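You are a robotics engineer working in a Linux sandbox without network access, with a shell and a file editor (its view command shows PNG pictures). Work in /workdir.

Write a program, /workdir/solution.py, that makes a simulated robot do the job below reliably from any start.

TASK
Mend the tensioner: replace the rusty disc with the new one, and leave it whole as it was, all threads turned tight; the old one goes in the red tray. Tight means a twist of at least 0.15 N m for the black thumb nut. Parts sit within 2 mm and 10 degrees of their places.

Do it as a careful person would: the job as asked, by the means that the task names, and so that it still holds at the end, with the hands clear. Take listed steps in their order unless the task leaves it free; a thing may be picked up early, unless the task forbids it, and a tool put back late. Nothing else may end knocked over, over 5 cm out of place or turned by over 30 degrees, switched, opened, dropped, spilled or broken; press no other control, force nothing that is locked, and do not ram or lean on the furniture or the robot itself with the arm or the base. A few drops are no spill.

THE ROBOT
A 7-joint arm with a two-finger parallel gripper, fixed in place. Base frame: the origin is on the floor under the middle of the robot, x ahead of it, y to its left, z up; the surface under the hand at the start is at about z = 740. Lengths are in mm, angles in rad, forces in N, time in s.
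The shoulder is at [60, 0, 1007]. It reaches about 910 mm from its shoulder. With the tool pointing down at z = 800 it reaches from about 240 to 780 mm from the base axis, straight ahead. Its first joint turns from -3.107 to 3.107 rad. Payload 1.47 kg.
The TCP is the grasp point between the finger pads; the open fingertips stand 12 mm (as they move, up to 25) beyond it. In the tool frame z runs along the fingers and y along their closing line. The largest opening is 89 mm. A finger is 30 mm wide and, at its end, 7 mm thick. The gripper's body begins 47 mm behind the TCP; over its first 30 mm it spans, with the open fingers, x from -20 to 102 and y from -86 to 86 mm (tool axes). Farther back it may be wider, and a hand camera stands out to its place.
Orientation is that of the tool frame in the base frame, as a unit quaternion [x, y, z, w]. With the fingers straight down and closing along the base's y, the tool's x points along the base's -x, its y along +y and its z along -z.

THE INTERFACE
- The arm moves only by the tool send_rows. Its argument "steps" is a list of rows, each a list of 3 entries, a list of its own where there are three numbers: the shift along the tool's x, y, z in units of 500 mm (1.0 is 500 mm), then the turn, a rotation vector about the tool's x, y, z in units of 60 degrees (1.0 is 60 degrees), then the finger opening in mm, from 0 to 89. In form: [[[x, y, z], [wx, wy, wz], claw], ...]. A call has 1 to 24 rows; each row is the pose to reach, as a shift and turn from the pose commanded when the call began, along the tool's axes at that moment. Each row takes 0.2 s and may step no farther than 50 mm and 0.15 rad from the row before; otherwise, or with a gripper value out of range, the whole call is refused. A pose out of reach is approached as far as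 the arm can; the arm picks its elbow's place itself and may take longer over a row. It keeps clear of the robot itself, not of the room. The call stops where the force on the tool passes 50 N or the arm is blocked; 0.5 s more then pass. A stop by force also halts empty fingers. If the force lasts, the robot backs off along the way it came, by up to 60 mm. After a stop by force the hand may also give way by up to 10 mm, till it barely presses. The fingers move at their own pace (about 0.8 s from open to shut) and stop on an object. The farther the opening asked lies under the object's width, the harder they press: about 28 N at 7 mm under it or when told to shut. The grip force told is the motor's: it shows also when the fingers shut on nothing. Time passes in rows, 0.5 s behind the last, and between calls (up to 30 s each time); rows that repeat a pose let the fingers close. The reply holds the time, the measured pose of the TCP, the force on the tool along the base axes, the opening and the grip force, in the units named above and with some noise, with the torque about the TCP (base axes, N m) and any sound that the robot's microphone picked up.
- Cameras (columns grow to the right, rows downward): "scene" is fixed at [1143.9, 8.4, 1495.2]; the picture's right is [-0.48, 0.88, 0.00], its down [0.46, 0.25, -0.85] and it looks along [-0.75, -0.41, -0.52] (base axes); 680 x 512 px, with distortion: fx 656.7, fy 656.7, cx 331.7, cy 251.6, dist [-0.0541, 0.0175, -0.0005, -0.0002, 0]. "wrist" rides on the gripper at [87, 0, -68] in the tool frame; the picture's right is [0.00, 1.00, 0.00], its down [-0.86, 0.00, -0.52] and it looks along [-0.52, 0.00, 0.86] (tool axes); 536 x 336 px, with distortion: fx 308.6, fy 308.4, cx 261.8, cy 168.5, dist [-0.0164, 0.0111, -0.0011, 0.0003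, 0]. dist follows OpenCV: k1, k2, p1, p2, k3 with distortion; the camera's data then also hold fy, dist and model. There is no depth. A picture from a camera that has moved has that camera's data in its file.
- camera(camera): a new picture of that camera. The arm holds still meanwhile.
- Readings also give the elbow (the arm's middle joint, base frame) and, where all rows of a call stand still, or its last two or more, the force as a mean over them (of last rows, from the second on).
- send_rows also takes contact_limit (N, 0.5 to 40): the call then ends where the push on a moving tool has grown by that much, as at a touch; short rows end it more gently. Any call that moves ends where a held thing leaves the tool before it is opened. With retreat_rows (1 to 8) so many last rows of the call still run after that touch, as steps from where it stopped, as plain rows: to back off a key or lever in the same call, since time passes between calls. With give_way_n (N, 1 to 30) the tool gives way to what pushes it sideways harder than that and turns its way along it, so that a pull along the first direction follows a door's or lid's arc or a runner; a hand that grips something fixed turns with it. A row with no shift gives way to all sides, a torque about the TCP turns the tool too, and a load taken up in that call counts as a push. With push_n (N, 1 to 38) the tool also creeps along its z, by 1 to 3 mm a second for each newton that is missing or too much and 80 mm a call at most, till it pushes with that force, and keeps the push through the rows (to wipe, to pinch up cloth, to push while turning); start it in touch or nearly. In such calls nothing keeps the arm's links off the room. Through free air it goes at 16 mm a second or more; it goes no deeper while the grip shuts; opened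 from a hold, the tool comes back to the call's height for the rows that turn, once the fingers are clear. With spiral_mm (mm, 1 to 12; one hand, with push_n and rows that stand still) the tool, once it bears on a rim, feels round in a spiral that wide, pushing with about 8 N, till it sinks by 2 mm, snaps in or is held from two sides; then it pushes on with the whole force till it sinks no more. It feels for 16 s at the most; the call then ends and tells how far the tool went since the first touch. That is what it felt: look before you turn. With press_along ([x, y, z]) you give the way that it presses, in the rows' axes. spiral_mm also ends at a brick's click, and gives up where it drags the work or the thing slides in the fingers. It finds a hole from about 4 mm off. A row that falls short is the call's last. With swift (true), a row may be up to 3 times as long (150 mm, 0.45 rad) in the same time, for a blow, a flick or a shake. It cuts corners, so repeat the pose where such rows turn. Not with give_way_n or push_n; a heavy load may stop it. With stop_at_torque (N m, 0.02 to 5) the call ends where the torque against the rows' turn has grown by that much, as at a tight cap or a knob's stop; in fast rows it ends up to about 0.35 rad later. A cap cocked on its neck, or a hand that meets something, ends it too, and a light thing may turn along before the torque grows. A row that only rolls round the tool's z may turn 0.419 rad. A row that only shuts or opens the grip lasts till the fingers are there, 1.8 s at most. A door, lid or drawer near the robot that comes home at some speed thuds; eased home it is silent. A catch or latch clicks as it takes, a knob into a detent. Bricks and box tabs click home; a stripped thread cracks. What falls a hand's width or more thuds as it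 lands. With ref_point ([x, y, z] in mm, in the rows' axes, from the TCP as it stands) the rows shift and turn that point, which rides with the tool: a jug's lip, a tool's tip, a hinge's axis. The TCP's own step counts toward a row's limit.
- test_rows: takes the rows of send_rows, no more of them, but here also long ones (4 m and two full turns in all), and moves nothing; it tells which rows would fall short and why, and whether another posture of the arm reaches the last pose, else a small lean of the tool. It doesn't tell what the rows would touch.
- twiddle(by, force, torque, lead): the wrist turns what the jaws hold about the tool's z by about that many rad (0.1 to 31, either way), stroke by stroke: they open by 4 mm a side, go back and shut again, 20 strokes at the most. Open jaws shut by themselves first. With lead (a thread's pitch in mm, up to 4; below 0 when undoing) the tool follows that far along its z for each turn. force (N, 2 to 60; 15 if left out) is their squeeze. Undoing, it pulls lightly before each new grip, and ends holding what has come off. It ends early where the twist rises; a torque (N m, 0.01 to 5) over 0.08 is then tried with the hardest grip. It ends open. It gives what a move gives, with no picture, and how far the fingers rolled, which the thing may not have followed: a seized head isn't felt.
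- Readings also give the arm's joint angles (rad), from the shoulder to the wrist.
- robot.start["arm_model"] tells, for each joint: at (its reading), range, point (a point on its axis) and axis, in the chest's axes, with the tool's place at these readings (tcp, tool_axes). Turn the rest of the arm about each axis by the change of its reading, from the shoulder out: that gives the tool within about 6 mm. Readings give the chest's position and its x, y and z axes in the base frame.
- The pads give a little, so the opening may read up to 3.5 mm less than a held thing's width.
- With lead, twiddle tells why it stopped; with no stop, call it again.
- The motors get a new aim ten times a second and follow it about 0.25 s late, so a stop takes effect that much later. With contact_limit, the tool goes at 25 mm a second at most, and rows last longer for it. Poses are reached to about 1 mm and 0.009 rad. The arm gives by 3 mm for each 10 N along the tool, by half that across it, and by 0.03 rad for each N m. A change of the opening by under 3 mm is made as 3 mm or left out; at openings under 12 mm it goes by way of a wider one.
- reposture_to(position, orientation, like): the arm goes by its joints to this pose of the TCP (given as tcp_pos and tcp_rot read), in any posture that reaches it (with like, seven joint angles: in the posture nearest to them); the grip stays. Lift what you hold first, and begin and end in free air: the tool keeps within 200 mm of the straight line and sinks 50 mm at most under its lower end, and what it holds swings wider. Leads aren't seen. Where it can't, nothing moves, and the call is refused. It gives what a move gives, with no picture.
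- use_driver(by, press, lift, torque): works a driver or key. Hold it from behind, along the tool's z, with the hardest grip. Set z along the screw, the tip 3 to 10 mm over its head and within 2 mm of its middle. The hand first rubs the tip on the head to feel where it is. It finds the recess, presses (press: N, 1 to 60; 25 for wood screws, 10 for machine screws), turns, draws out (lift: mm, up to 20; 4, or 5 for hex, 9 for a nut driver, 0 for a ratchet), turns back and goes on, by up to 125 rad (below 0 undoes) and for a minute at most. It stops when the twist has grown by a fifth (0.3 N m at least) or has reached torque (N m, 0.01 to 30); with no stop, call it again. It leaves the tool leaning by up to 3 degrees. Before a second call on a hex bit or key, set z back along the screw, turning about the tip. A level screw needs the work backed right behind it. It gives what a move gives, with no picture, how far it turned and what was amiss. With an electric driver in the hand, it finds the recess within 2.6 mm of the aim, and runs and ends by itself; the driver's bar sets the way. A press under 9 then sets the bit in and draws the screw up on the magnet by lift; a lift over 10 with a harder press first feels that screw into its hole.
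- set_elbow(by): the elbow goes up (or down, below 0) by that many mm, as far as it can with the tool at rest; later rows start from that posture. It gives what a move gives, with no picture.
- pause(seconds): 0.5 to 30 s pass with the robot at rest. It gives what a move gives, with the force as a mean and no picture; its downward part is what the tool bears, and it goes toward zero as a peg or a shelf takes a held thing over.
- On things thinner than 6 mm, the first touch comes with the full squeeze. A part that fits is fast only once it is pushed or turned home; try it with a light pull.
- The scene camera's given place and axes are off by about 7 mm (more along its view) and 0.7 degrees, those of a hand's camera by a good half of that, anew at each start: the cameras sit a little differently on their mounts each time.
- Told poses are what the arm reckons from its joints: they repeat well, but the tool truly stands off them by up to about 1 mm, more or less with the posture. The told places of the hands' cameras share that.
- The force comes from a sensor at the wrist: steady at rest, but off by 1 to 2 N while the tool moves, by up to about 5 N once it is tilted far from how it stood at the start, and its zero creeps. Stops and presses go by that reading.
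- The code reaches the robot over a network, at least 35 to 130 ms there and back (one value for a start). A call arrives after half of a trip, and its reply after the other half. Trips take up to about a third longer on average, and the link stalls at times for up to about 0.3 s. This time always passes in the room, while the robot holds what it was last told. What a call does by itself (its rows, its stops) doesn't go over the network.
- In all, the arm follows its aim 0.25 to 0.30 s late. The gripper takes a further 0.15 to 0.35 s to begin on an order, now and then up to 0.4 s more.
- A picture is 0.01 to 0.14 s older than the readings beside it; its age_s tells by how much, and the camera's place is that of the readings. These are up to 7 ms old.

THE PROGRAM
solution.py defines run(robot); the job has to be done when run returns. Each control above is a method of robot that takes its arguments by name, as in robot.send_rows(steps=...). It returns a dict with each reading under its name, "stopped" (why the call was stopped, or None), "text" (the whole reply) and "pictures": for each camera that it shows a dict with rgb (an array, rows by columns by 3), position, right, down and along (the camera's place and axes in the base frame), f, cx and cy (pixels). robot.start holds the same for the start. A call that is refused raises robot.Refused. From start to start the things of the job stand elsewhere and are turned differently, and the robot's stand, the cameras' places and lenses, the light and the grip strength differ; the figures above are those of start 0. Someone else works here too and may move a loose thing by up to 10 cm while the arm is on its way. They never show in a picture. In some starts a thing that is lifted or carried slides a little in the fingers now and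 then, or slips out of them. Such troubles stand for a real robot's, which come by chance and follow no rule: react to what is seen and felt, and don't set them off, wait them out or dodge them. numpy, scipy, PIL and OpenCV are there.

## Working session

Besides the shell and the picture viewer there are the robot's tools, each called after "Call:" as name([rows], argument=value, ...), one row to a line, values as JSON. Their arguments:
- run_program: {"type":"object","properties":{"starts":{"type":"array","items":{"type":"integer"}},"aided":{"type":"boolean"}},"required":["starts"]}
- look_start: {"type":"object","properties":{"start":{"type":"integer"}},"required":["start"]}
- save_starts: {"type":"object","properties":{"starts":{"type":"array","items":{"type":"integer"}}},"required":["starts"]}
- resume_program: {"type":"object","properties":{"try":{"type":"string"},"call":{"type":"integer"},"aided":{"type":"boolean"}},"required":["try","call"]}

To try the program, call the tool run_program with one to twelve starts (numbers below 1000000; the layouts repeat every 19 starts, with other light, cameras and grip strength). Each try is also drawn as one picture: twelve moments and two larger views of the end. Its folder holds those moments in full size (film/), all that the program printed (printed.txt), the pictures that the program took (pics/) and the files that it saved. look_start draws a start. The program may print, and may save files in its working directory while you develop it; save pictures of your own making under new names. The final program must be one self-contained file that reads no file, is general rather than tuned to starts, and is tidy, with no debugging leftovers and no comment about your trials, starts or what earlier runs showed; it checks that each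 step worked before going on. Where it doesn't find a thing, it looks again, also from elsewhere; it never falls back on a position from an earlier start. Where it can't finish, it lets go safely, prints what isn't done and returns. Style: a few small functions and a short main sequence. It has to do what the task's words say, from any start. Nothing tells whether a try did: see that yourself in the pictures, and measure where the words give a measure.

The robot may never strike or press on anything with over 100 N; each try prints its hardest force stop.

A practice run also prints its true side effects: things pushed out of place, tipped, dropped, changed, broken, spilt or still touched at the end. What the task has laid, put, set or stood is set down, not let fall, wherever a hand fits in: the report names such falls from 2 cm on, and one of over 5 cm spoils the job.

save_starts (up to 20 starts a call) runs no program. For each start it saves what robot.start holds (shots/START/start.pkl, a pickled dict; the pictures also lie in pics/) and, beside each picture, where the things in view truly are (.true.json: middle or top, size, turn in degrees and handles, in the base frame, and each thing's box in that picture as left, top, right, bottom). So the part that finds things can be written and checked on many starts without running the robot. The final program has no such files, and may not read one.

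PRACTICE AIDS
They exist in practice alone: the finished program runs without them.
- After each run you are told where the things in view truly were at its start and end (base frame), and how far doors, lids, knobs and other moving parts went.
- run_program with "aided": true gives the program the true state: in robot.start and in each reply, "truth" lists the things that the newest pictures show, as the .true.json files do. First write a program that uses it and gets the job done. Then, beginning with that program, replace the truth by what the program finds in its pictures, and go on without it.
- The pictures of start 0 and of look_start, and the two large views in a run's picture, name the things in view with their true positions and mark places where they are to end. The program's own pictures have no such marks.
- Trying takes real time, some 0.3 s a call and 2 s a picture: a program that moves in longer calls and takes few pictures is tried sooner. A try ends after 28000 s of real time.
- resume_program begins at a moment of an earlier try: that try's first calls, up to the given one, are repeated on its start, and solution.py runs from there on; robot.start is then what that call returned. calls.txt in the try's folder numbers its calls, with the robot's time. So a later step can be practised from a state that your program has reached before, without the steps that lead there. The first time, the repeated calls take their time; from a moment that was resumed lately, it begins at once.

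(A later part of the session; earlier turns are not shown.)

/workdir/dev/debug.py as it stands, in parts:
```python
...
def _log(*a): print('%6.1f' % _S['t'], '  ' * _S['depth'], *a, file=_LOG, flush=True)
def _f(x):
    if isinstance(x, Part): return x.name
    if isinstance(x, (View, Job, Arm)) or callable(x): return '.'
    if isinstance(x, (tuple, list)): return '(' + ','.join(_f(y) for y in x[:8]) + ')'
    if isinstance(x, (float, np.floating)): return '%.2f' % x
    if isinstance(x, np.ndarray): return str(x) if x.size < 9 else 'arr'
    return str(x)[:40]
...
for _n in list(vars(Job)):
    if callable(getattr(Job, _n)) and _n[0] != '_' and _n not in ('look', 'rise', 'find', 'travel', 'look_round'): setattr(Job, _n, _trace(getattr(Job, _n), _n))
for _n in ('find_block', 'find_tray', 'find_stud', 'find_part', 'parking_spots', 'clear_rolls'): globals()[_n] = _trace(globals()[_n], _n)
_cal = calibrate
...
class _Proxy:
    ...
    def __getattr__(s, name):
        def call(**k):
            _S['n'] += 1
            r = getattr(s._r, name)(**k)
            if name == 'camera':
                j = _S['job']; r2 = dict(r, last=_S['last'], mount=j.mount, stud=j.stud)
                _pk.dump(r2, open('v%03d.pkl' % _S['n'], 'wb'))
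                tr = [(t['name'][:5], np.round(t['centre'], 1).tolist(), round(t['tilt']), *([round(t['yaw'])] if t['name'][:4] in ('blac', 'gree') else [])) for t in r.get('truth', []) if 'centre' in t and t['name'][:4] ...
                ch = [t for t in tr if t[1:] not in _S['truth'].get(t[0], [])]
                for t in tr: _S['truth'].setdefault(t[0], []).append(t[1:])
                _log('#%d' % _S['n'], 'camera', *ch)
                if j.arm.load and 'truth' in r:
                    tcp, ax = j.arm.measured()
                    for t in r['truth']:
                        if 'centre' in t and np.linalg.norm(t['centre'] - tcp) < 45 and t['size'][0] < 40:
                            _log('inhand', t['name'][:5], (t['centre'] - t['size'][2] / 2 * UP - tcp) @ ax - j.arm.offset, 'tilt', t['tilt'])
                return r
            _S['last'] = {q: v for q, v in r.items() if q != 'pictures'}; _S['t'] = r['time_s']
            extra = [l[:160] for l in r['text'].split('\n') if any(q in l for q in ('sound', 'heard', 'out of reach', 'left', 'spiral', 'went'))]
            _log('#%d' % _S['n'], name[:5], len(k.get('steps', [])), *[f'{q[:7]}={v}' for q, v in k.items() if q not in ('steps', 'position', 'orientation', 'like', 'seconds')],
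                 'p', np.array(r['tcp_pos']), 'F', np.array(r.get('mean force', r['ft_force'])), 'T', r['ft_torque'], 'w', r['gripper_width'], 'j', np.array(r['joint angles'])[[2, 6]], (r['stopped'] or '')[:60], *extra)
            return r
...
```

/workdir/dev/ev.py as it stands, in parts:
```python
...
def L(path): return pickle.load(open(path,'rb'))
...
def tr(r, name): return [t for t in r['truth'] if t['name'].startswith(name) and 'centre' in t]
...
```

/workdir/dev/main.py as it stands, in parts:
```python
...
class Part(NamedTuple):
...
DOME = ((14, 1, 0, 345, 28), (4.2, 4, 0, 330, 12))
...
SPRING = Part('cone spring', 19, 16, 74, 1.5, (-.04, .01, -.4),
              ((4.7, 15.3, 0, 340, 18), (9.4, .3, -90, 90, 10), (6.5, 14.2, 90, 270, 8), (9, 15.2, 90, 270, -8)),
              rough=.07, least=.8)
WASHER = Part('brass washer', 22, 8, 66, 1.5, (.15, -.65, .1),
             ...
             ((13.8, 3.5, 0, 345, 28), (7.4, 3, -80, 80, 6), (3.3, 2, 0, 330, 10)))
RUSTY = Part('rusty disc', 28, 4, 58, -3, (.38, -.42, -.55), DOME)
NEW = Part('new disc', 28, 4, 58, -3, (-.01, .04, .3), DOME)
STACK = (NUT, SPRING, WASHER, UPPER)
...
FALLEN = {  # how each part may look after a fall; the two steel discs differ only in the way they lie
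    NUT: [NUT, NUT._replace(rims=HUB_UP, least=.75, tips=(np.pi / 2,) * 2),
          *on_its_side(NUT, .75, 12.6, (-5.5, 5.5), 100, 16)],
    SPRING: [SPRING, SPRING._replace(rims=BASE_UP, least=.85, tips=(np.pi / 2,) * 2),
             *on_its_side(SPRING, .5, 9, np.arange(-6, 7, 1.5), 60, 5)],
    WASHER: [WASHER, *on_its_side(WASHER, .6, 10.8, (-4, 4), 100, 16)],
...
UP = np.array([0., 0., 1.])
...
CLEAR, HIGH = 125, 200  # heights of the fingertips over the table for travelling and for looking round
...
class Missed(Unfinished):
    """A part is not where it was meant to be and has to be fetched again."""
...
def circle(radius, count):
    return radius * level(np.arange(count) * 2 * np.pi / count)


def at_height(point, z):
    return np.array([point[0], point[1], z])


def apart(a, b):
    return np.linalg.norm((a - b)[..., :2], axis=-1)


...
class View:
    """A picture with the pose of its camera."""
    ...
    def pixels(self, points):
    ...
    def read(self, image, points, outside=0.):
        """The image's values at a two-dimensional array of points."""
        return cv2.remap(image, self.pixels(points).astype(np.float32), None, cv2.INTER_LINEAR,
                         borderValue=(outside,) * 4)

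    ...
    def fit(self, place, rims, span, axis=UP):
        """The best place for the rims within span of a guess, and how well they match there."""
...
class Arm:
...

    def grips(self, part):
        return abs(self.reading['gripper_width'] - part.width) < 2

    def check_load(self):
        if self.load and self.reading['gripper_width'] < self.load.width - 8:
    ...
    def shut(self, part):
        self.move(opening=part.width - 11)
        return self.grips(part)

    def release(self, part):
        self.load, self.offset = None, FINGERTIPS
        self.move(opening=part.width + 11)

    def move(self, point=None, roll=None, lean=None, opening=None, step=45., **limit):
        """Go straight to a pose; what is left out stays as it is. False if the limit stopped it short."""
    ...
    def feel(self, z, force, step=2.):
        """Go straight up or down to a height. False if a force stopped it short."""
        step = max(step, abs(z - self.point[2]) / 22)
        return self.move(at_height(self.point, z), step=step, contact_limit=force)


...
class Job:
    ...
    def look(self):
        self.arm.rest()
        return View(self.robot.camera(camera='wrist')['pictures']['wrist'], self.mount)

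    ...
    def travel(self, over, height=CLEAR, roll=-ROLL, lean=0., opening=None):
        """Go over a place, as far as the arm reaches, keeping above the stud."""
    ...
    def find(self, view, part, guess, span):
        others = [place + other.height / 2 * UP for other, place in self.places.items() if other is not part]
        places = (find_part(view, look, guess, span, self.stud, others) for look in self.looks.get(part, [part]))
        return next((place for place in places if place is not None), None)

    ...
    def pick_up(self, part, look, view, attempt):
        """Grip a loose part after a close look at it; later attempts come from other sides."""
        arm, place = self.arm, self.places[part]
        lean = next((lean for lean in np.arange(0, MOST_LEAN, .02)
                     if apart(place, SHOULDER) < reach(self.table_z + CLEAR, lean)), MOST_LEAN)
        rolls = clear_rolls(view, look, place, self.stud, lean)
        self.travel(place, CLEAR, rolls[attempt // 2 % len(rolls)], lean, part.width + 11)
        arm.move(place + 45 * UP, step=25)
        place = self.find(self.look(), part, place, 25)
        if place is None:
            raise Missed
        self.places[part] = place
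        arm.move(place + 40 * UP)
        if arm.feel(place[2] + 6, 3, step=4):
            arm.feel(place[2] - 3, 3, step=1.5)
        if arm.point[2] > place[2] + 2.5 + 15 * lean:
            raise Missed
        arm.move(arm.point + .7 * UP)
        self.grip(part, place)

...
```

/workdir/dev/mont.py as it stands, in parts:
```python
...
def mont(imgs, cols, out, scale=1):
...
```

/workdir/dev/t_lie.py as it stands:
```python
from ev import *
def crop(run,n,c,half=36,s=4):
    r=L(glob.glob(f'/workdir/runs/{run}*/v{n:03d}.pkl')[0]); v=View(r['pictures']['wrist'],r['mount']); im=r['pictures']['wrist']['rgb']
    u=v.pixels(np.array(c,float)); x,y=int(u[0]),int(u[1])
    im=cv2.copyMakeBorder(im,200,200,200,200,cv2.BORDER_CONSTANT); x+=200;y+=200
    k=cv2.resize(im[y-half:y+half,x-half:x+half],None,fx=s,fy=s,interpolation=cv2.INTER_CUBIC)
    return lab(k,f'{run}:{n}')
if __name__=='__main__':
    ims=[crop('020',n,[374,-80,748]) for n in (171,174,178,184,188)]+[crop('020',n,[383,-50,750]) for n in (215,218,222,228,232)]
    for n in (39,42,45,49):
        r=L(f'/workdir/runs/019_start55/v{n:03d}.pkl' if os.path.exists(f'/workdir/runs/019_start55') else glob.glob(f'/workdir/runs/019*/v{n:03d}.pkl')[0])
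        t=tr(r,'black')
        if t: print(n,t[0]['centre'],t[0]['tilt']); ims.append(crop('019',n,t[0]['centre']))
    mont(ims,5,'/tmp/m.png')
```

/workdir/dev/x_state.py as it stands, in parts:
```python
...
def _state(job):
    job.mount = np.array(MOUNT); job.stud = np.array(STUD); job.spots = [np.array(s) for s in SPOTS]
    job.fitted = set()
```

```bash
cd /workdir/dev; python - <<'EOF'
s=open('main.py').read()
a="RUSTY = Part('rusty disc', 28, 4, 58, -3, (.38, -.42, -.55), DOME)"
assert a in s; s=s.replace(a,a[:-1]+', least=.8)')
open('main.py','w').write(s)
EOF
cat > x_drop.py <<'EOF'

# ---- practice harness: let go of parts with a tilted hand, to exercise the recovery ----
_rng = np.random.default_rng(int(np.sum(np.abs(np.float64([1, 2, 3])))))
_todo = {}
def _drop(job, part):
    arm = job.arm
    spot = job.spots[4] if len(job.spots) > 4 else job.spots[-1]
    spot = min(job.spots, key=lambda s: -min([apart(s, p) for q, p in job.places.items() if q is not part] + [apart(s, job.stud) - 60]))
    job.travel(spot, CLEAR, -np.pi / 2)
    arm.move(lean=_rng.uniform(.95, 1.19))
    arm.move(spot + _rng.uniform(55, 75) * UP)
    _log('DROP', part.name)
    load, arm.load = arm.load, None
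    arm.move(opening=50); arm.move(spot + CLEAR * UP); arm.move(lean=0.)
    arm.load = load
    raise Missed('dropped')
def _wrap(name):
    fn = getattr(Job, name)
    def w(self, part, *a):
        if _todo.pop((name, part.name), None): _drop(self, part)
        return fn(self, part, *a)
    setattr(Job, name, w)
for _n in ('park', 'put_on', 'discard'): _wrap(_n)
_run0 = _run
def _run(robot):
    global _rng
    _rng = np.random.default_rng(int(robot.start['pictures']['scene']['rgb'].sum()) % 100000)
    opts = [('park', p.name) for p in STACK] + [('put_on', p.name) for p in (*STACK, NEW, NEW, SPRING)] + [('discard', RUSTY.name)]
    for i in _rng.permutation(len(opts))[:4]: _todo[opts[i]] = True
    _log('PLAN', list(_todo)); _run0(robot)
EOF
cat main.py debug.py x_drop.py > ../solution.py
cat > sum.sh <<'EOF'
#!/bin/bash
for f in "$@"; do echo "== $f $(cat $f/printed.txt | head -3)"; grep -E "DROP|held thing|> turn_over|> tip |! (bring|fetch|put_on|start|discard|tip|turn)|< best_look|> (run_nut|withdraw)|camera \(.*\], ([1-9][0-9]*)[,)]" $f/log.txt | sed -E 's/ +/ /g; s/p \[.*stopped.*/slip/; s/cpu.*//' | awk '!/camera/{print; p=/DROP|slip|> tip/} /camera/&&p{print; p=0}' | cut -c1-${W:-130}; done
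EOF
chmod +x sum.sh; python - <<'EOF'
s=open('/workdir/dev/debug.py').read()
s=s.replace("if isinstance(x, Part): return x.name","if isinstance(x, Part): return x.name + (' tips %d axis %.1f %.1f' % (len(x.tips), *x.axis[:2]) if x.tips else '')").replace("'parking_spots', 'clear_rolls')","'parking_spots', 'clear_rolls', 'best_look', 'tipping_spot')").replace("'look_round'))","'look_round', 'look_from'))").replace("'look_round'):","'look_round', 'look_from'):")
open('/workdir/dev/debug.py','w').write(s)
EOF
grep -n look_from debug.py | cut -c1-80; cat main.py debug.py x_drop.py > ../solution.py
```

```text
26:    if callable(getattr(Job, _n)) and _n[0] != '_' and _n not in ('look', 'ri
```

Call:
run_program(starts=[1,2,6,8,10,17], aided=true)

```text
start 1: the program ran to its end; ended at 405 s after 279 calls; force stops 0; side effects: none; picture: runs/023_start1/film.png
truly, at the start (base frame, mm): green service block middle [473.0, 326.0, 791.0], turned -64.0 degrees; disc middle [599.0, 466.0, 760.0], turned 87.0 degrees; disc middle [473.0, 326.0, 804.0], turned -64.0 degrees; brass pressure washer middle [473.0, 326.0, 810.0], turned -64.0 degrees; cone spring middle [473.0, 326.0, 822.0], turned -64.0 degrees; black thumb nut middle [473.0, 326.0, 837.0], turned -64.0 degrees; rusty disc middle [473.0, 326.0, 800.0], turned -64.0 degrees; red tray top [574.0, 166.0, 744.0], turned -115.0 degrees; red tray middle [574.0, 166.0, 751.0], turned -115.0 degrees; peg board middle [631.0, 524.0, 752.0], turned -93.0 degrees
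truly, at the end (base frame, mm): green service block middle [473.0, 326.0, 791.0], turned -64.0 degrees; disc middle [383.0, 459.0, 742.0], turned 180.0 degrees; disc middle [372.0, 269.0, 742.0], turned -62.0 degrees; brass pressure washer middle [465.0, 197.0, 744.0], turned -77.0 degrees; cone spring middle [404.0, 152.0, 748.0], turned -105.0 degrees; black thumb nut middle [405.0, 216.0, 747.0], turned 104.0 degrees; rusty disc middle [575.0, 166.0, 746.0], turned -85.0 degrees; red tray top [574.0, 166.0, 744.0], turned -115.0 degrees; red tray middle [574.0, 166.0, 751.0], turned -115.0 degrees; peg board middle [631.0, 524.0, 752.0], turned -93.0 degrees
Stopped: the arm did not get where it was sent. Not done: put on the new disc, put on the upper disc, put on the brass washer, put on the cone spring, start the nut on its thread, run it down, tighten it, check the height of the stack.

start 2: the program ran to its end; ended at 430 s after 279 calls; force stops 0; side effects: none; picture: runs/023_start2/film.png
truly, at the start (base frame, mm): green service block middle [476.0, 396.0, 791.0], turned -139.0 degrees; disc middle [551.0, 517.0, 760.0], turned 102.0 degrees; disc middle [476.0, 396.0, 804.0], turned -139.0 degrees; brass pressure washer middle [476.0, 396.0, 810.0], turned -139.0 degrees; cone spring middle [476.0, 396.0, 822.0], turned -139.0 degrees; black thumb nut middle [476.0, 396.0, 837.0], turned -139.0 degrees; rusty disc middle [476.0, 396.0, 800.0], turned -139.0 degrees; red tray top [541.0, 176.0, 744.0], turned -53.0 degrees
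truly, at the end (base frame, mm): green service block middle [476.0, 396.0, 791.0], turned -139.0 degrees; disc middle [334.0, 186.0, 742.0], turned 140.0 degrees; disc middle [346.0, 369.0, 742.0], turned -178.0 degrees; brass pressure washer middle [358.0, 252.0, 744.0], turned -143.0 degrees; cone spring middle [425.0, 270.0, 748.0], turned -176.0 degrees; black thumb nut middle [376.0, 312.0, 747.0], turned 75.0 degrees; rusty disc middle [542.0, 174.0, 746.0], turned -163.0 degrees; red tray top [541.0, 176.0, 744.0], turned -53.0 degrees; red tray middle [541.0, 176.0, 751.0], turned -53.0 degrees; peg board middle [568.0, 583.0, 752.0], turned -78.0 degrees
Stopped: the arm did not get where it was sent. Not done: put on the new disc, put on the upper disc, put on the brass washer, put on the cone spring, start the nut on its thread, run it down, tighten it, check the height of the stack.

start 6: the program ran to its end; ended at 1007 s after 684 calls; force stops 0; side effects: none; picture: runs/023_start6/film.png
truly, at the start (base frame, mm): green service block middle [556.0, 282.0, 791.0], turned -138.0 degrees; disc middle [463.0, 423.0, 760.0], turned 101.0 degrees; disc middle [556.0, 282.0, 804.0], turned -138.0 degrees; brass pressure washer middle [556.0, 282.0, 810.0], turned -138.0 degrees; cone spring middle [556.0, 282.0, 822.0], turned -138.0 degrees; black thumb nut middle [556.0, 282.0, 837.0], turned -138.0 degrees; rusty disc middle [556.0, 282.0, 800.0], turned -138.0 degrees; red tray top [521.0, 124.0, 744.0], turned -71.0 degrees; red tray middle [521.0, 124.0, 751.0], turned -71.0 degrees; yellow t-shirt middle [622.0, -194.0, 748.0], its own corners (two of the hem, then the upper outer ends) [[688.0, -73.0, 742.0], [681.0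, -74.0, 756.0], [759.0, -174.0, 749.0], [768.0, -185.0, 750.0]], the middle of its top edge [526.0, -97.0, 763.0], 32% lying open; tensioner leaflet middle [795.0, 254.0, 873.0], turned -84.0 degrees
truly, at the end (base frame, mm): green service block middle [556.0, 282.0, 791.0], turned -138.0 degrees; disc middle [556.0, 282.0, 800.0], turned 40.0 degrees; disc middle [556.0, 282.0, 804.0], turned 178.0 degrees; brass pressure washer middle [557.0, 282.0, 810.0], turned -175.0 degrees; cone spring middle [556.0, 282.0, 822.0], turned -138.0 degrees; black thumb nut middle [556.0, 282.0, 837.0], turned -137.0 degrees; rusty disc middle [522.0, 123.0, 746.0], turned -151.0 degrees; red tray top [521.0, 124.0, 744.0], turned -71.0 degrees; red tray middle [521.0, 124.0, 751.0], turned -71.0 degrees; peg board middle [481.0, 488.0, 752.0], turned -79.0 degrees; tensioner leaflet middle [795.0, 254.0, 873.0], turned -84.0 degrees

start 8: the program ran to its end; ended at 865 s after 607 calls; force stops 0; side effects: none; picture: runs/023_start8/film.png
truly, at the start (base frame, mm): green service block middle [488.0, 252.0, 791.0], turned -121.0 degrees; disc middle [580.0, 421.0, 760.0], turned 99.0 degrees; disc middle [488.0, 252.0, 804.0], turned -121.0 degrees; brass pressure washer middle [488.0, 252.0, 810.0], turned -121.0 degrees; cone spring middle [488.0, 252.0, 822.0], turned -121.0 degrees; black thumb nut middle [488.0, 252.0, 837.0], turned -121.0 degrees; rusty disc middle [488.0, 252.0, 800.0], turned -121.0 degrees; red tray top [616.0, 63.0, 744.0], turned -74.0 degrees; red tray middle [616.0, 63.0, 751.0], turned -74.0 degrees; yellow t-shirt middle [722.0, -194.0, 748.0], its own corners (two of the hem, then the upper outer ends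) [[788.0, -73.0, 742.0], [781.0, -74.0, 756.0], [859.0, -174.0, 749.0], [868.0, -185.0, 750.0]], the middle of its top edge [626.0, -96.0, 763.0], 32% lying open
truly, at the end (base frame, mm): green service block middle [488.0, 252.0, 791.0], turned -121.0 degrees; disc middle [489.0, 252.0, 800.0], turned 101.0 degrees; disc middle [489.0, 252.0, 804.0], turned -142.0 degrees; brass pressure washer middle [489.0, 252.0, 810.0], turned -121.0 degrees; cone spring middle [489.0, 252.0, 822.0], turned -167.0 degrees; black thumb nut middle [488.0, 252.0, 837.0], turned -117.0 degrees; rusty disc middle [618.0, 61.0, 746.0], turned -139.0 degrees; red tray top [616.0, 63.0, 744.0], turned -74.0 degrees; red tray middle [616.0, 63.0, 751.0], turned -74.0 degrees; peg board middle [600.0, 485.0, 752.0], turned -81.0 degrees

start 10: the program ran to its end; ended at 415 s after 272 calls; force stops 1, the hardest at 50 N; side effects: none; picture: runs/023_start10/film.png
truly, at the start (base frame, mm): green service block middle [639.0, 301.0, 791.0], turned -84.0 degrees; disc middle [661.0, 426.0, 760.0], turned 80.0 degrees; disc middle [639.0, 301.0, 804.0], turned -84.0 degrees; brass pressure washer middle [639.0, 301.0, 810.0], turned -84.0 degrees; cone spring middle [639.0, 301.0, 822.0], turned -84.0 degrees; black thumb nut middle [639.0, 301.0, 837.0], turned -84.0 degrees; rusty disc middle [639.0, 301.0, 800.0], turned -84.0 degrees; red tray top [672.0, 98.0, 744.0], turned -67.0 degrees; yellow t-shirt middle [772.0, -194.0, 748.0], its own corners (two of the hem, then the upper outer ends) [[838.0, -73.0, 742.0], [831.0, -74.0, 756.0], [909.0, -174.0, 749.0], [918.0, -185.0, 750.0]], the middle of its top edge [676.0, -96.0, 763.0], 32%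 lying open
truly, at the end (base frame, mm): green service block middle [639.0, 301.0, 791.0], turned -84.0 degrees; disc middle [447.0, 294.0, 742.0], turned 159.0 degrees; disc middle [486.0, 193.0, 742.0], turned -87.0 degrees; brass pressure washer middle [550.0, 187.0, 744.0], turned -113.0 degrees; cone spring middle [511.0, 308.0, 748.0], turned -77.0 degrees; black thumb nut middle [521.0, 245.0, 747.0], turned 130.0 degrees; rusty disc middle [673.0, 98.0, 746.0], turned -103.0 degrees; red tray top [672.0, 98.0, 744.0], turned -67.0 degrees; red tray middle [672.0, 98.0, 751.0], turned -67.0 degrees; peg board middle [701.0, 480.0, 752.0], turned -100.0 degrees; tensioner leaflet middle [929.0, 324.0, 873.0], turned -100.0 degrees
Stopped: the arm did not get where it was sent. Not done: put on the new disc, put on the upper disc, put on the brass washer, put on the cone spring, start the nut on its thread, run it down, tighten it, check the height of the stack.

start 17: the program ran to its end; ended at 765 s after 531 calls; force stops 0; side effects: none; picture: runs/023_start17/film.png
truly, at the start (base frame, mm): green service block middle [412.0, 356.0, 791.0], turned -86.0 degrees; disc middle [493.0, 478.0, 760.0], turned 120.0 degrees; disc middle [412.0, 356.0, 804.0], turned -86.0 degrees; brass pressure washer middle [412.0, 356.0, 810.0], turned -86.0 degrees; cone spring middle [412.0, 356.0, 822.0], turned -86.0 degrees; black thumb nut middle [412.0, 356.0, 837.0], turned -86.0 degrees; rusty disc middle [412.0, 356.0, 800.0], turned -86.0 degrees; red tray top [514.0, 111.0, 744.0], turned -112.0 degrees; red tray middle [514.0, 111.0, 751.0], turned -112.0 degrees; tensioner leaflet middle [772.0, 365.0, 873.0], turned -97.0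 degrees
truly, at the end (base frame, mm): green service block middle [412.0, 356.0, 791.0], turned -86.0 degrees; disc middle [490.0, 283.0, 742.0], turned 123.0 degrees; disc middle [298.0, 329.0, 742.0], turned -76.0 degrees; brass pressure washer middle [310.0, 205.0, 744.0], turned -92.0 degrees; cone spring middle [367.0, 232.0, 748.0], turned -92.0 degrees; black thumb nut middle [316.0, 268.0, 747.0], turned -9.0 degrees; rusty disc middle [516.0, 109.0, 746.0], turned 105.0 degrees; red tray top [514.0, 111.0, 744.0], turned -112.0 degrees; red tray middle [514.0, 111.0, 751.0], turned -112.0 degrees; peg board middle [488.0, 545.0, 752.0], turned -60.0 degrees
Stopped: the arm did not get where it was sent. Not done: put on the new disc, put on the upper disc, put on the brass washer, put on the cone spring, start the nut on its thread, run it down, tighten it, check the height of the stack.
```

```bash
cd /workdir; dev/sum.sh runs/023_start6 runs/023_start8; for s in 1 2 10 17; do echo "== $s"; grep -B7 -m1 "Unfinished the arm" runs/023_start$s/log.txt | sed -E 's/ +/ /g; s/T \[[^]]*\]//' | cut -c1-210; done
```

```text
== runs/023_start6 
 141.7 DROP thumb nut
 151.1 #98 camera ('black', [410.0, 32.0, 747.0], 180, 0)
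 168.7 < best_look thumb nut tips 2 axis 0.0 0.0 
 184.3 > turn_over thumb nut (1.57,1.57)
 215.6 > tip thumb nut [346.9 163. 739.7] 1.57
 242.6 > tip thumb nut [351.4 155.2 739.7] 1.57
 269.1 ! fetch Missed 
 295.2 < best_look thumb nut 
 383.5 DROP upper disc
 392.3 #255 camera ('disc', [402.0, 99.0, 742.0], 180)
 408.9 < best_look upper disc 
 489.2 DROP new disc
 515.6 < best_look new disc 
 531.3 #356 send_ 5 slip
 531.3 ! put_on Missed the new disc has slipped
 536.6 #361 camera ('disc', [378.0, 68.0, 742.0], 180)
 554.3 < best_look upper disc tips 1 axis 0.0 0.0 
 569.4 > turn_over new disc (1.83)
 602.1 > tip new disc [347. 162.9 739.7] 1.83
 628.6 ! fetch Missed 
 654.4 < best_look new disc 
 699.6 < best_look upper disc 
 755.1 DROP brass washer
 780.9 < best_look brass washer 
 858.9 < best_look thumb nut 
 900.6 > run_nut_down 
1003.2 > withdraw 
== runs/023_start8 
 133.1 DROP thumb nut
 141.7 #98 camera ('black', [405.0, 66.0, 747.0], 180, -37)
 158.3 < best_look thumb nut tips 2 axis 0.0 0.0 
 173.1 > turn_over thumb nut (1.57,1.57)
 210.1 > tip thumb nut [494.8 13.3 740.3] 1.57
 236.5 > tip thumb nut [494.5 22.3 740.3] 1.57
 262.9 ! fetch Missed 
 280.7 < best_look thumb nut 
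 389.5 DROP rusty disc
 414.6 < best_look rusty disc 
 425.2 ! fetch Missed 
 444.4 < best_look rusty disc 
 501.1 DROP new disc
 527.1 < best_look new disc 
 580.3 DROP upper disc
 588.9 #412 camera ('disc', [405.0, 61.0, 742.0], 180)
 604.3 < best_look upper disc 
 708.9 < best_look thumb nut 
 763.4 > run_nut_down 
 860.7 > withdraw 
== 1
 391.6 < find_part [382.6 453.6 740. ] cpu 0.1
 392.5 #272 send_ 1 p [382.2 453.8 805. ] F [ 0.1 -0.6 0.7]  w 38.7 j [ 0.7 -2. ] 
 394.9 #273 send_ 9 contact=3 p [382.4 453.5 770.6] F [ 0. -0.5 0.6]  w 38.7 j [ 0.6 -1.9] 
 396.8 #274 send_ 6 contact=3 p [382.9 453.7 764.2] F [ 0.3 -0.6 1.1]  w 38.7 j [ 0.6 -1.9] stopped in row 6: the force on the tool changed by as much a
 397.6 #275 send_ 1 p [382.9 453.7 764.2] F [ 0.1 -0.6 0.9]  w 38.7 j [ 0.6 -1.9] 
 397.6 > grip new disc [382.6 453.6 740. ]
 399.2 #276 send_ 1 p [383.8 454.8 769.4] F [ 0.3 -1. 3.8]  w 16.9 j [ 0.6 -1.9] stopped in row 1: the held thing left the tool; the commande stopped in row 1: the held thing left the tool; the commanded pose i
 399.2 ! grip Unfinished the arm did not get where it was sent
== 2
 415.5 < find_part [329.7 179.4 740. ] cpu 0.1
 416.6 #272 send_ 1 p [329.4 178.8 804.5] F [-0.5 0.1 0.4]  w 38.9 j [-0.1 -2. ] 
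 419.1 #273 send_ 9 contact=3 p [329.9 178.7 769.9] F [-0.5 0.4 0.3]  w 38.9 j [-0.1 -2. ] 
 421.0 #274 send_ 6 contact=3 p [330.3 178.9 764.2] F [-0.2 0.2 0.3]  w 38.9 j [-0.1 -2. ] stopped in row 6: the force on the tool changed by as much a
 421.9 #275 send_ 1 p [330.2 178.8 764.2] F [-0.4 0.2 0.4]  w 38.9 j [-0.1 -2. ] 
 421.9 > grip new disc [329.7 179.4 740. ]
 424.3 #276 send_ 1 p [330.9 179.9 769. ] F [-1.3 -1.5 7.2]  w 16.8 j [-0.1 -2. ] stopped in row 1: the held thing left the tool; the commande stopped in row 1: the held thing left the tool; the commanded pose 
 424.3 ! grip Unfinished the arm did not get where it was sent
== 10
 401.6 < find_part [442.3 288.1 739.9] cpu 0.1
 402.8 #265 send_ 1 p [441.7 288.2 804.2] F [ 0.3 -0.5 -0.2]  w 39.1 j [ 0.3 -1.9] 
 405.2 #266 send_ 9 contact=3 p [441.8 288.2 770.4] F [-0.1 0. -0.3]  w 39.1 j [ 0.2 -1.9] 
 407.2 #267 send_ 6 contact=3 p [442.3 288.7 764. ] F [ 0.3 -0.2 0.1]  w 39.1 j [ 0.2 -1.9] stopped in row 6: the force on the tool changed by as much a
 408.1 #268 send_ 1 p [441.8 288.5 765.1] F [ 0. -0.5 -0.5]  w 39.1 j [ 0.2 -1.9] 
 408.1 > grip new disc [442.3 288.1 739.9]
 409.5 #269 send_ 1 p [443.1 288.9 769. ] F [-0.7 -1. 2. ]  w 17.3 j [ 0.2 -1.9] stopped in row 1: the force on the tool passed its limit at 
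 409.5 ! grip Unfinished the arm did not get where it was sent
== 17
 748.5 < find_part [483.8 279.2 739.9] cpu 0.1
 749.5 #523 send_ 1 p [483.7 279.5 804.3] F [-0.4 -0.5 0. ]  w 38.8 j [0.4 1.6] 
 752.0 #524 send_ 9 contact=3 p [483.5 278.8 769.8] F [-0.5 -0.4 0. ]  w 38.8 j [0.4 1.6] 
 753.9 #525 send_ 6 contact=3 p [483.7 279. 764.2] F [-0.5 -0.5 0.5]  w 38.8 j [0.4 1.6] stopped in row 6: the force on the tool changed by as much a
 754.9 #526 send_ 1 p [484.2 279.2 765.3] F [-0.5 -0.4 0. ]  w 38.8 j [0.4 1.6] 
 754.9 > grip new disc [483.8 279.2 739.9]
 756.6 #527 send_ 1 p [485.4 280. 768.9] F [-0.7 -0.7 2.8]  w 16.8 j [0.4 1.6] stopped in row 1: the held thing left the tool; the commande stopped in row 1: the held thing left the tool; the commanded pose is 
 756.6 ! grip Unfinished the arm did not get where it was sent
```

```bash
cd /workdir; for s in 1 2 10 17; do echo "== $s"; awk '/DROP new/{f=1} f' runs/023_start$s/log.txt | grep -E "camera|< find_part \[|best_look|> fetch|> pick" | tail -12 | sed -E 's/ +/ /g; s/cpu.*//' | cut -c1-150; done | head -50; cd dev; python - <<'EOF'
from t_lie import *
ims=[]
for s,n,p in ((1,271,[382.6,453.6,740]),(2,271,[329.7,179.4,740]),(10,264,[442.3,288.1,740]),(17,522,[483.8,279.2,740])):
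    r=L(f'/workdir/runs/023_start{s}/v{n}.pkl'); v=View(r['pictures']['wrist'],r['mount']); p=np.array(p,float)
    t=min(tr(r,'disc'),key=lambda t:apart(np.array(t['centre']),p)); c=at_height(t['centre'],740)
    print(t['centre'],t['tilt'],v.fit(c,DOME,1.2),v.fit(p,DOME,.6))
    im=crop(f'023_start{s}/..//023_start{s}' if 0 else f'023_start{s}',n,p,half=44,s=4) if s!=1 else None
    u=v.pixels(p).astype(int); im=cv2.resize(r['pictures']['wrist']['rgb'][u[1]-44:u[1]+44,u[0]-44:u[0]+44],None,fx=4,fy=4,interpolation=cv2.INTER_CUBIC)
    for cc,col in ((p,(255,0,0)),(c,(0,255,0))):
        for q in v.pixels(cc+circle(14,24)+UP):
            q=((q-(u-44)+.5)*4).astype(int); cv2.circle(im,(int(q[0]),int(q[1])),1,col,-1)
    ims.append(im)
mont(ims,4,'/tmp/m.png')
EOF
```

```text
== 1
 369.9 < find_part [382.2 453.6 740. ] 
 369.9 < find_part [382.2 453.5 740. ] 
 374.7 #255 camera
 374.7 < find_part [382. 455.2 740. ] 
 379.6 #259 camera
 383.5 #263 camera
 387.3 #267 camera
 387.3 > best_look (.,.,.) (new disc,upper disc tips 1 axis 0.0 0.0) [382. 455.2 740. ]
 387.3 < best_look new disc 
 387.3 > pick_up new disc new disc 1
 391.6 #271 camera
 391.6 < find_part [382.6 453.6 740. ] 
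== 2
 392.9 < find_part [328.7 180.7 740. ] 
 392.9 < find_part [328.8 180.7 740. ] 
 397.8 #255 camera
 397.8 < find_part [330.5 180.3 740. ] 
 403.0 #259 camera
 407.1 #263 camera
 411.2 #267 camera
 411.2 > best_look (.,.,.) (new disc,upper disc tips 1 axis 0.0 0.0) [330.5 180.3 740. ]
 411.2 < best_look new disc 
 411.2 > pick_up new disc new disc 1
 415.5 #271 camera
 415.5 < find_part [329.7 179.4 740. ] 
== 10
 379.0 < find_part [441.3 288.4 739.9] 
 379.0 < find_part [441.3 288.4 739.9] 
 383.9 #248 camera
 383.9 < find_part [442.1 289. 739.9] 
 389.0 #252 camera
 393.1 #256 camera
 397.2 #260 camera
 397.2 > best_look (.,.,.) (new disc,upper disc tips 1 axis 0.0 0.0) [442.1 289. 739.9]
 397.2 < best_look new disc 
 397.2 > pick_up new disc new disc 1
 401.6 #264 camera
 401.6 < find_part [442.3 288.1 739.9] 
== 17
 712.2 < find_part [483.4 279.2 739.9] 
 724.0 > fetch new disc 7
 729.1 #505 camera ('disc', [485.0, 280.0, 742.0], 0)
 729.1 < find_part [484. 279.4 739.9] 
 734.1 #509 camera
 737.9 #513 camera
 741.6 #517 camera
 741.6 > best_look (.,.,.) (new disc,upper disc tips 1 axis 0.0 0.0) [484. 279.4 739.9]
 741.6 < best_look new disc 
 741.6 > pick_up new disc new disc 7
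[382.0, 453.0, 742.0] 0 (array([382.7, 453.5, 740. ]), np.float64(1.4491289152766271)) (array([382.7, 453.5, 740. ]), np.float64(1.4491289152766271))
[330.0, 180.0, 742.0] 0 (array([329.7, 179.4, 740. ]), np.float64(1.7502004667442257)) (array([329.7, 179.4, 740. ]), np.float64(1.7502004667442257))
[443.0, 288.0, 742.0] 0 (array([442.2, 288.1, 740. ]), np.float64(1.8622148433755115)) (array([442.2, 288.1, 740. ]), np.float64(1.8622148433755001))
[485.0, 280.0, 742.0] 0 (array([483.8, 279.2, 740. ]), np.float64(1.2752222250675562)) (array([483.8, 279.2, 740. ]), np.float64(1.2752222250675562))
```

View /tmp/m.png

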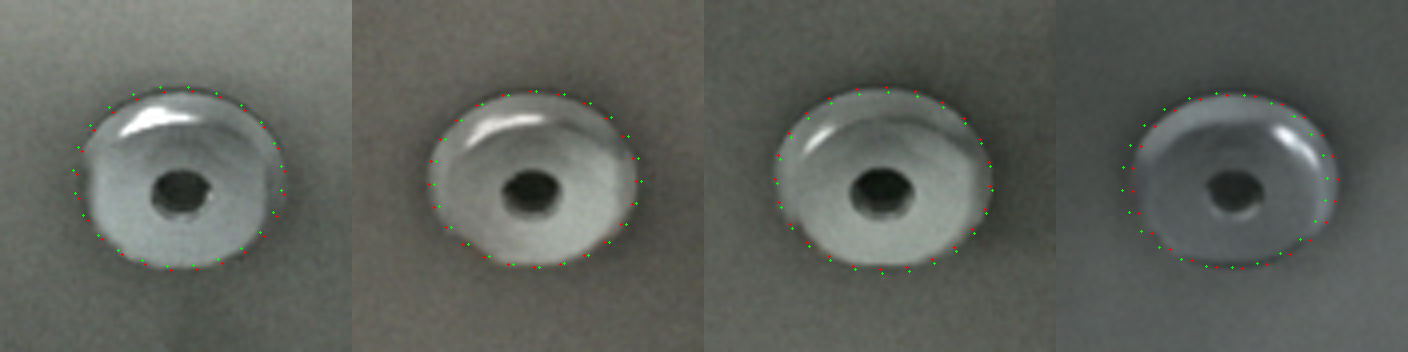

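```bash
cd /workdir; for s in 6 8 17; do echo "== $s"; awk '/DROP new/{f=1} f' runs/023_start$s/log.txt | grep -B2 -A3 "> grip new" | sed -E 's/ +/ /g; s/T \[[^]]*\]//; s/ j \[.*\]//; s/stopped in row ([0-9]+): the (force|held).*/STOP \2/' | cut -c1-120 | head -24; done; dev/sum.sh runs/023_start17
```

```text
== 6
 525.2 #352 send_ 6 contact=3 p [399.4 93.6 764.1] F [0.1 0.4 0.5]  w 39.2 STOP force
 526.0 #353 send_ 1 p [399.3 93.6 765.1] F [ 0.2 0.3 -0.4]  w 39.2 
 526.0 > grip new disc [398.5 93.3 739.7]
 527.2 #354 send_ 1 p [399.2 93.6 765.2] F [ 0.2 0.3 -0.2]  w 27.9 
 527.2 hold new disc [398.5 93.3 739.7] offset [ 0.5 -0.6 25.5]
 530.4 #355 send_ 13 contact=12 p [399.5 93.3 815.6] F [ 0.2 0.2 -0.5]  w 27.9 
--
 563.7 #383 send_ 6 contact=3 p [378. 67.1 764.2] F [-0.4 0.5 0.7]  w 38.7 STOP force
 564.5 #384 send_ 1 p [378. 67.1 764.2] F [-0.1 0.3 0.5]  w 38.7 
 564.5 > grip new disc [377.5 67.2 739.7]
 566.1 #385 send_ 1 p [377.6 67.1 765. ] F [0.1 0.4 0. ]  w 27.9 
 566.1 hold new disc [377.5 67.2 739.7] offset [ 0.1 0. 25.3]
 569.4 #386 send_ 13 contact=12 p [377.2 66.9 814.9] F [ 0.2 0.3 -0.7]  w 27.9 
--
 663.8 #448 send_ 6 contact=3 p [353.9 147.4 764. ] F [-0.1 0.3 0. ]  w 38.7 STOP force
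 664.6 #449 send_ 1 p [353.9 147.3 764. ] F [ 0.1 0.5 -0.1]  w 38.7 
 664.6 > grip new disc [354.1 146.9 739.7]
 665.9 #450 send_ 1 p [353.9 147.3 764.9] F [-0.4 -0.1 1.2]  w 27.5 
 665.9 hold new disc [354.1 146.9 739.7] offset [-0.4 -0.2 25.2]
 669.1 #451 send_ 13 contact=12 p [353.8 147. 814.3] F [-0.1 0.1 -0.6]  w 27.5 
== 8
 536.1 #377 send_ 6 contact=3 p [460.8 77. 764.5] F [-0.4 -0.4 0.4]  w 39.2 STOP force
 536.9 #378 send_ 1 p [460.8 76.9 765.6] F [ 0. -0.2 0. ]  w 38.8 
 536.9 > grip new disc [460.3 77.2 740.3]
 538.2 #379 send_ 1 p [460.7 76.9 765.6] F [-0.1 -0.4 0. ]  w 27.6 
 538.2 hold new disc [460.3 77.2 740.3] offset [ 0.5 -0.2 25.3]
 541.4 #380 send_ 13 contact=12 p [460.4 76.5 815.2] F [ 0. -0.3 -0.4]  w 27.6 
== 17
 534.5 #356 send_ 6 contact=3 p [478.6 277. 764. ] F [ 0.2 -0.1 0.4]  w 38.8 STOP force
 535.3 #357 send_ 1 p [478.5 276.9 764. ] F [ 0.2 -0.2 0.2]  w 38.8 
 535.3 > grip new disc [478.4 276.6 739.9]
 536.9 #358 send_ 1 p [479.7 277.9 769.1] F [-0.5 -0.1 3.4]  w 17.2 
 536.9 ! grip Missed 
 536.9 ! pick_up Missed 
--
 570.9 #384 send_ 6 contact=3 p [480.3 277.3 764.3] F [-0.1 -0.5 0.5]  w 39.2 STOP force
 571.7 #385 send_ 1 p [480.2 277.6 765.2] F [-0.1 -0.3 0.1]  w 39.2 
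 571.7 > grip new disc [480.1 277.2 739.9]
 573.1 #386 send_ 1 p [481.5 278.1 769.1] F [-0.5 -0.7 3.7]  w 17.5 
 573.1 ! grip Missed 
 573.1 ! pick_up Missed 
--
 607.4 #412 send_ 6 contact=3 p [481.9 277.6 764.2] F [-0.4 -0.2 0.6]  w 38.8 STOP force
 608.2 #413 send_ 1 p [481.9 277.8 765.2] F [-0.4 -0.1 0.1]  w 38.8 
 608.2 > grip new disc [481.8 277.9 739.9]
 609.6 #414 send_ 1 p [482.9 278.4 769. ] F [-0.8 -0.5 3.8]  w 17.2 
 609.6 ! grip Missed 
 609.6 ! pick_up Missed 
--
 644.6 #440 send_ 6 contact=3 p [482.3 278.2 764.3] F [-0.3 -0.3 0.3]  w 38.8 STOP force
 645.4 #441 send_ 1 p [482.2 277.9 765.2] F [-0.3 -0.2 0. ]  w 38.8 
 645.4 > grip new disc [482.3 277.9 739.9]
== runs/023_start17 Stopped: the arm did not get where it was sent. Not done: put on the new disc, put on the upper disc, put on the brass washer, put on the cone spring, start the nut on its thread, run it down, tighten it, check the height of the stack.
 138.8 DROP thumb nut
 148.1 #98 camera ('black', [377.0, 131.0, 747.0], 180, -42)
 165.4 < best_look thumb nut tips 2 axis 0.0 0.0 
 180.6 > turn_over thumb nut (1.57,1.57)
 211.1 > tip thumb nut [341.4 232.5 739.9] 1.57
 237.7 > tip thumb nut [347.1 225.6 739.9] 1.57
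 264.1 ! fetch Missed 
 289.6 < best_look thumb nut 
 402.8 DROP rusty disc
 428.0 < best_look rusty disc 
 496.4 DROP new disc
 521.9 < best_look new disc 
 536.9 ! fetch Missed 
 558.8 < best_look new disc 
 573.1 ! fetch Missed 
 595.1 < best_look new disc 
 609.6 ! fetch Missed 
 632.2 < best_look new disc 
 646.6 ! fetch Missed 
 668.5 < best_look new disc 
 682.9 ! fetch Missed 
 705.3 < best_look new disc 
 720.5 #499 send_ 13 contact=12 slip
 720.5 ! fetch Missed the new disc has slipped
 741.6 < best_look new disc 
 756.6 #527 send_ 1 slip
 756.6 ! fetch Unfinished the arm did not get where it was sent
 756.6 ! bring Unfinished the arm did not get where it was sent
 756.6 > withdraw 
```

```bash
cd /workdir/dev; cat mkstate.py | head -20; python mkstate.py 023_start17 354 >/dev/null; cat x_state.py | cut -c1-200; grep -n "#35[2-5] " ../runs/023_start17/log.txt | cut -c1-110; cat > x_grip.py <<'EOF'

def _run(robot):
    job = Job(robot); _state(job); arm = job.arm
    place = np.array([478.4, 276.6, job.table_z]); job.looks[NEW] = FALLEN[NEW][:1]
    arm.opening = 39
    for k, dz in enumerate([0, -1, .7, 0, -1, 0, -1, 0, -1, .7, 0, -1, 0, -1]):
        arm.move(place + 45 * UP, step=25); arm.move(roll=[1.6, 1.2, 1.6, .6, -.5, -1.5, -2.3][k % 7])
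        p = job.find(job.look(), NEW, place, 25)
        place = place if p is None else p
        arm.move(place + 40 * UP)
        if arm.feel(place[2] + 6, 3, step=4): arm.feel(place[2] - 3, 3, step=1.5)
        if dz: arm.move(arm.point + dz * UP)
        try:
            ok = arm.shut(NEW); r = dict(arm.reading)
            arm.feel(place[2] + 20, 12, step=4)
            _log('RESULT', dz, ok, r['tcp_pos'], r['ft_force'], r['gripper_width'], 'lifted', arm.reading['gripper_width'])
            arm.feel(place[2] - 3, 3)
        except Unfinished: _log('RESULT', dz, 'stop')
        arm.release(NEW)
EOF
cat main.py debug.py x_state.py x_grip.py > ../solution.py
```

```text
import pickle,sys,re
run,n=sys.argv[1],int(sys.argv[2])
r=pickle.load(open(f'/workdir/runs/{run}/v{n:03d}.pkl','rb'))
l=[l for l in open(f'/workdir/runs/{run}/log.txt') if '< parking_spots' in l][0]
spots=[[float(x) for x in m.split()] for m in re.findall(r'\[([^\]]*)\]',l)]
open('/workdir/dev/x_state.py','w').write(f"\nMOUNT={r['mount'].tolist()}\nSTUD={r['stud'].tolist()}\nSPOTS={spots}\n"+'''
def _state(job):
    job.mount = np.array(MOUNT); job.stud = np.array(STUD); job.spots = [np.array(s) for s in SPOTS]
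    job.fitted = set()
''')

MOUNT=[0.9176530050926384, 1.5534582916581339, 2.1933633046999526, 0.0015386803302628361, 0.0007515031916342377, 0.0008997184738954691]
STUD=[478.6597598600121, 149.95572526071518, 740.4]
SPOTS=[[355.7, 123.1, 740.4], [382.7, 63.1, 740.4], [352.7, 186.1, 740.4], [382.7, 0.1, 740.4], [376.7, 246.1, 740.4], [436.7, 270.1, 740.4], [376.7, -62.9, 740.4], [352.7, 306.1, 740.4]]

def _state(job):
    job.mount = np.array(MOUNT); job.stud = np.array(STUD); job.spots = [np.array(s) for s in SPOTS]
    job.fitted = set()
623: 529.4        #352 pause 0 p [477.3 277.6 809.4] F [ 0.  -0.2  0.2] T [0.05, 0.0, 0.0] w 38.8 j [-0.1  2.3
624: 529.4        #353 camera
627: 530.3        #354 send_ 1 p [477.9 276.6 803.6] F [ 0.1 -0.2  0.1] T [0.03, 0.0, 0.0] w 38.8 j [-0.1  2.3
628: 532.7        #355 send_ 9 contact=3 p [478.1 276.7 770.2] F [-0.2  0.1  0.1] T [-0.01, -0.03, 0.0] w 38.8Traceback (most recent call last):
  File "/workdir/dev/mkstate.py", line 3, in <module>
    r=pickle.load(open(f'/workdir/runs/{run}/v{n:03d}.pkl','rb'))
                  ~~~~^^^^^^^^^^^^^^^^^^^^^^^^^^^^^^^^^^^^^^^^^^
FileNotFoundError: [Errno 2] No such file or directory: '/workdir/runs/023_start17/v354.pkl'
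```

```bash
cd /workdir/dev; python mkstate.py 023_start17 353; cat main.py debug.py x_state.py x_grip.py > ../solution.py
```

```text
(no output)
```

Call:
resume_program(try="023_start17", call=354, aided=true)

```text
start 17: the program ran to its end; ended at 760 s after 162 calls; force stops 0; side effects: none; picture: runs/024_start17/film.png
truly, at the start (base frame, mm): green service block middle [412.0, 356.0, 791.0], turned -86.0 degrees; disc middle [493.0, 478.0, 760.0], turned 120.0 degrees; disc middle [412.0, 356.0, 804.0], turned -86.0 degrees; brass pressure washer middle [412.0, 356.0, 810.0], turned -86.0 degrees; cone spring middle [412.0, 356.0, 822.0], turned -86.0 degrees; black thumb nut middle [412.0, 356.0, 837.0], turned -86.0 degrees; rusty disc middle [412.0, 356.0, 800.0], turned -86.0 degrees; red tray top [514.0, 111.0, 744.0], turned -112.0 degrees; red tray middle [514.0, 111.0, 751.0], turned -112.0 degrees; tensioner leaflet middle [772.0, 365.0, 873.0], turned -97.0 degrees
truly, at the end (base frame, mm): green service block middle [412.0, 356.0, 791.0], turned -86.0 degrees; disc middle [477.0, 271.0, 742.0], turned 120.0 degrees; disc middle [298.0, 329.0, 742.0], turned -76.0 degrees; brass pressure washer middle [310.0, 205.0, 744.0], turned -92.0 degrees; cone spring middle [367.0, 232.0, 748.0], turned -92.0 degrees; black thumb nut middle [316.0, 268.0, 747.0], turned -9.0 degrees; rusty disc middle [516.0, 109.0, 746.0], turned 105.0 degrees; red tray middle [514.0, 111.0, 751.0], turned -112.0 degrees; peg board middle [488.0, 545.0, 752.0], turned -60.0 degrees; tensioner leaflet middle [772.0, 365.0, 873.0], turned -97.0 degrees; yellow t-shirt middle [622.0, -144.0, 748.0], its own corners (two of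 the hem, then the upper outer ends) [[688.0, -23.0, 742.0], [681.0, -24.0, 756.0], [759.0, -124.0, 749.0], [768.0, -135.0, 750.0]], the middle of its top edge [526.0, -47.0, 763.0], 32% lying open
```

```bash
cd /workdir; grep RESULT runs/024*/log.txt | cut -c1-150
```

```text
 541.9  RESULT 0 True [478.7, 276.4, 765.0] [-0.3, -0.4, 2.3] 28.0 lifted 28.0
 558.6  RESULT -1 True [478.0, 276.3, 765.0] [0.1, -0.4, 4.0] 27.5 lifted 27.5
 574.5  RESULT 0.7 False [479.0, 276.5, 768.9] [0.0, -0.5, 6.2] 18.0 lifted 16.8
 589.5  RESULT 0 True [478.0, 276.1, 764.8] [-0.4, 0.7, 1.9] 27.5 lifted 27.5
 606.3  RESULT -1 True [478.8, 275.1, 764.8] [-1.0, -0.5, 4.1] 28.0 lifted 28.0
 622.4  RESULT 0 True [478.5, 274.2, 765.1] [0.2, 0.2, 1.9] 28.0 lifted 28.0
 639.2  RESULT -1 True [478.7, 274.4, 764.8] [-1.2, -1.1, 4.9] 27.5 lifted 27.5
 657.2  RESULT 0 True [478.0, 273.8, 765.0] [-0.2, -0.3, 1.3] 28.0 lifted 28.0
 674.2  RESULT -1 True [477.7, 273.7, 764.9] [-1.5, -1.1, 4.4] 27.5 lifted 27.5
 690.7  RESULT 0.7 False [477.5, 274.0, 769.0] [-0.8, -1.0, 6.4] 17.5 lifted 16.8
 706.3  RESULT 0 True [477.5, 273.5, 764.9] [-0.6, -0.1, 1.7] 28.0 lifted 28.0
 723.0  RESULT -1 True [477.0, 272.7, 765.0] [-1.8, 0.2, 4.6] 28.0 lifted 28.0
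 738.9  RESULT 0 True [478.4, 271.7, 765.2] [0.5, -0.2, 2.3] 28.0 lifted 28.0
 756.0  RESULT -1 True [478.3, 271.4, 765.0] [-0.9, -0.4, 4.6] 27.5 lifted 27.5
```

```bash
cd /workdir/dev; python - <<'EOF'
s=open('main.py').read()
def rep(a,b,n=1):
    global s
    assert s.count(a)==n,(a,s.count(a)); s=s.replace(a,b)
rep('''            arm.move(arm.point + .7 * UP)
''','')
rep('''        arm.move(arm.point + .7 * UP)
''','')
rep('''        self.move(opening=part.width - 11)
        return self.grips(part)''','''        with suppress(Unfinished):
            self.move(opening=part.width - 11)
        return abs(self.reading['gripper_width'] - part.width) < 2''')
rep('''    def grips(self, part):
        return abs(self.reading['gripper_width'] - part.width) < 2

''','')
assert 'grips(' not in s
open('main.py','w').write(s)
EOF
cat main.py debug.py x_drop.py > ../solution.py
```

```text
(no output)
```

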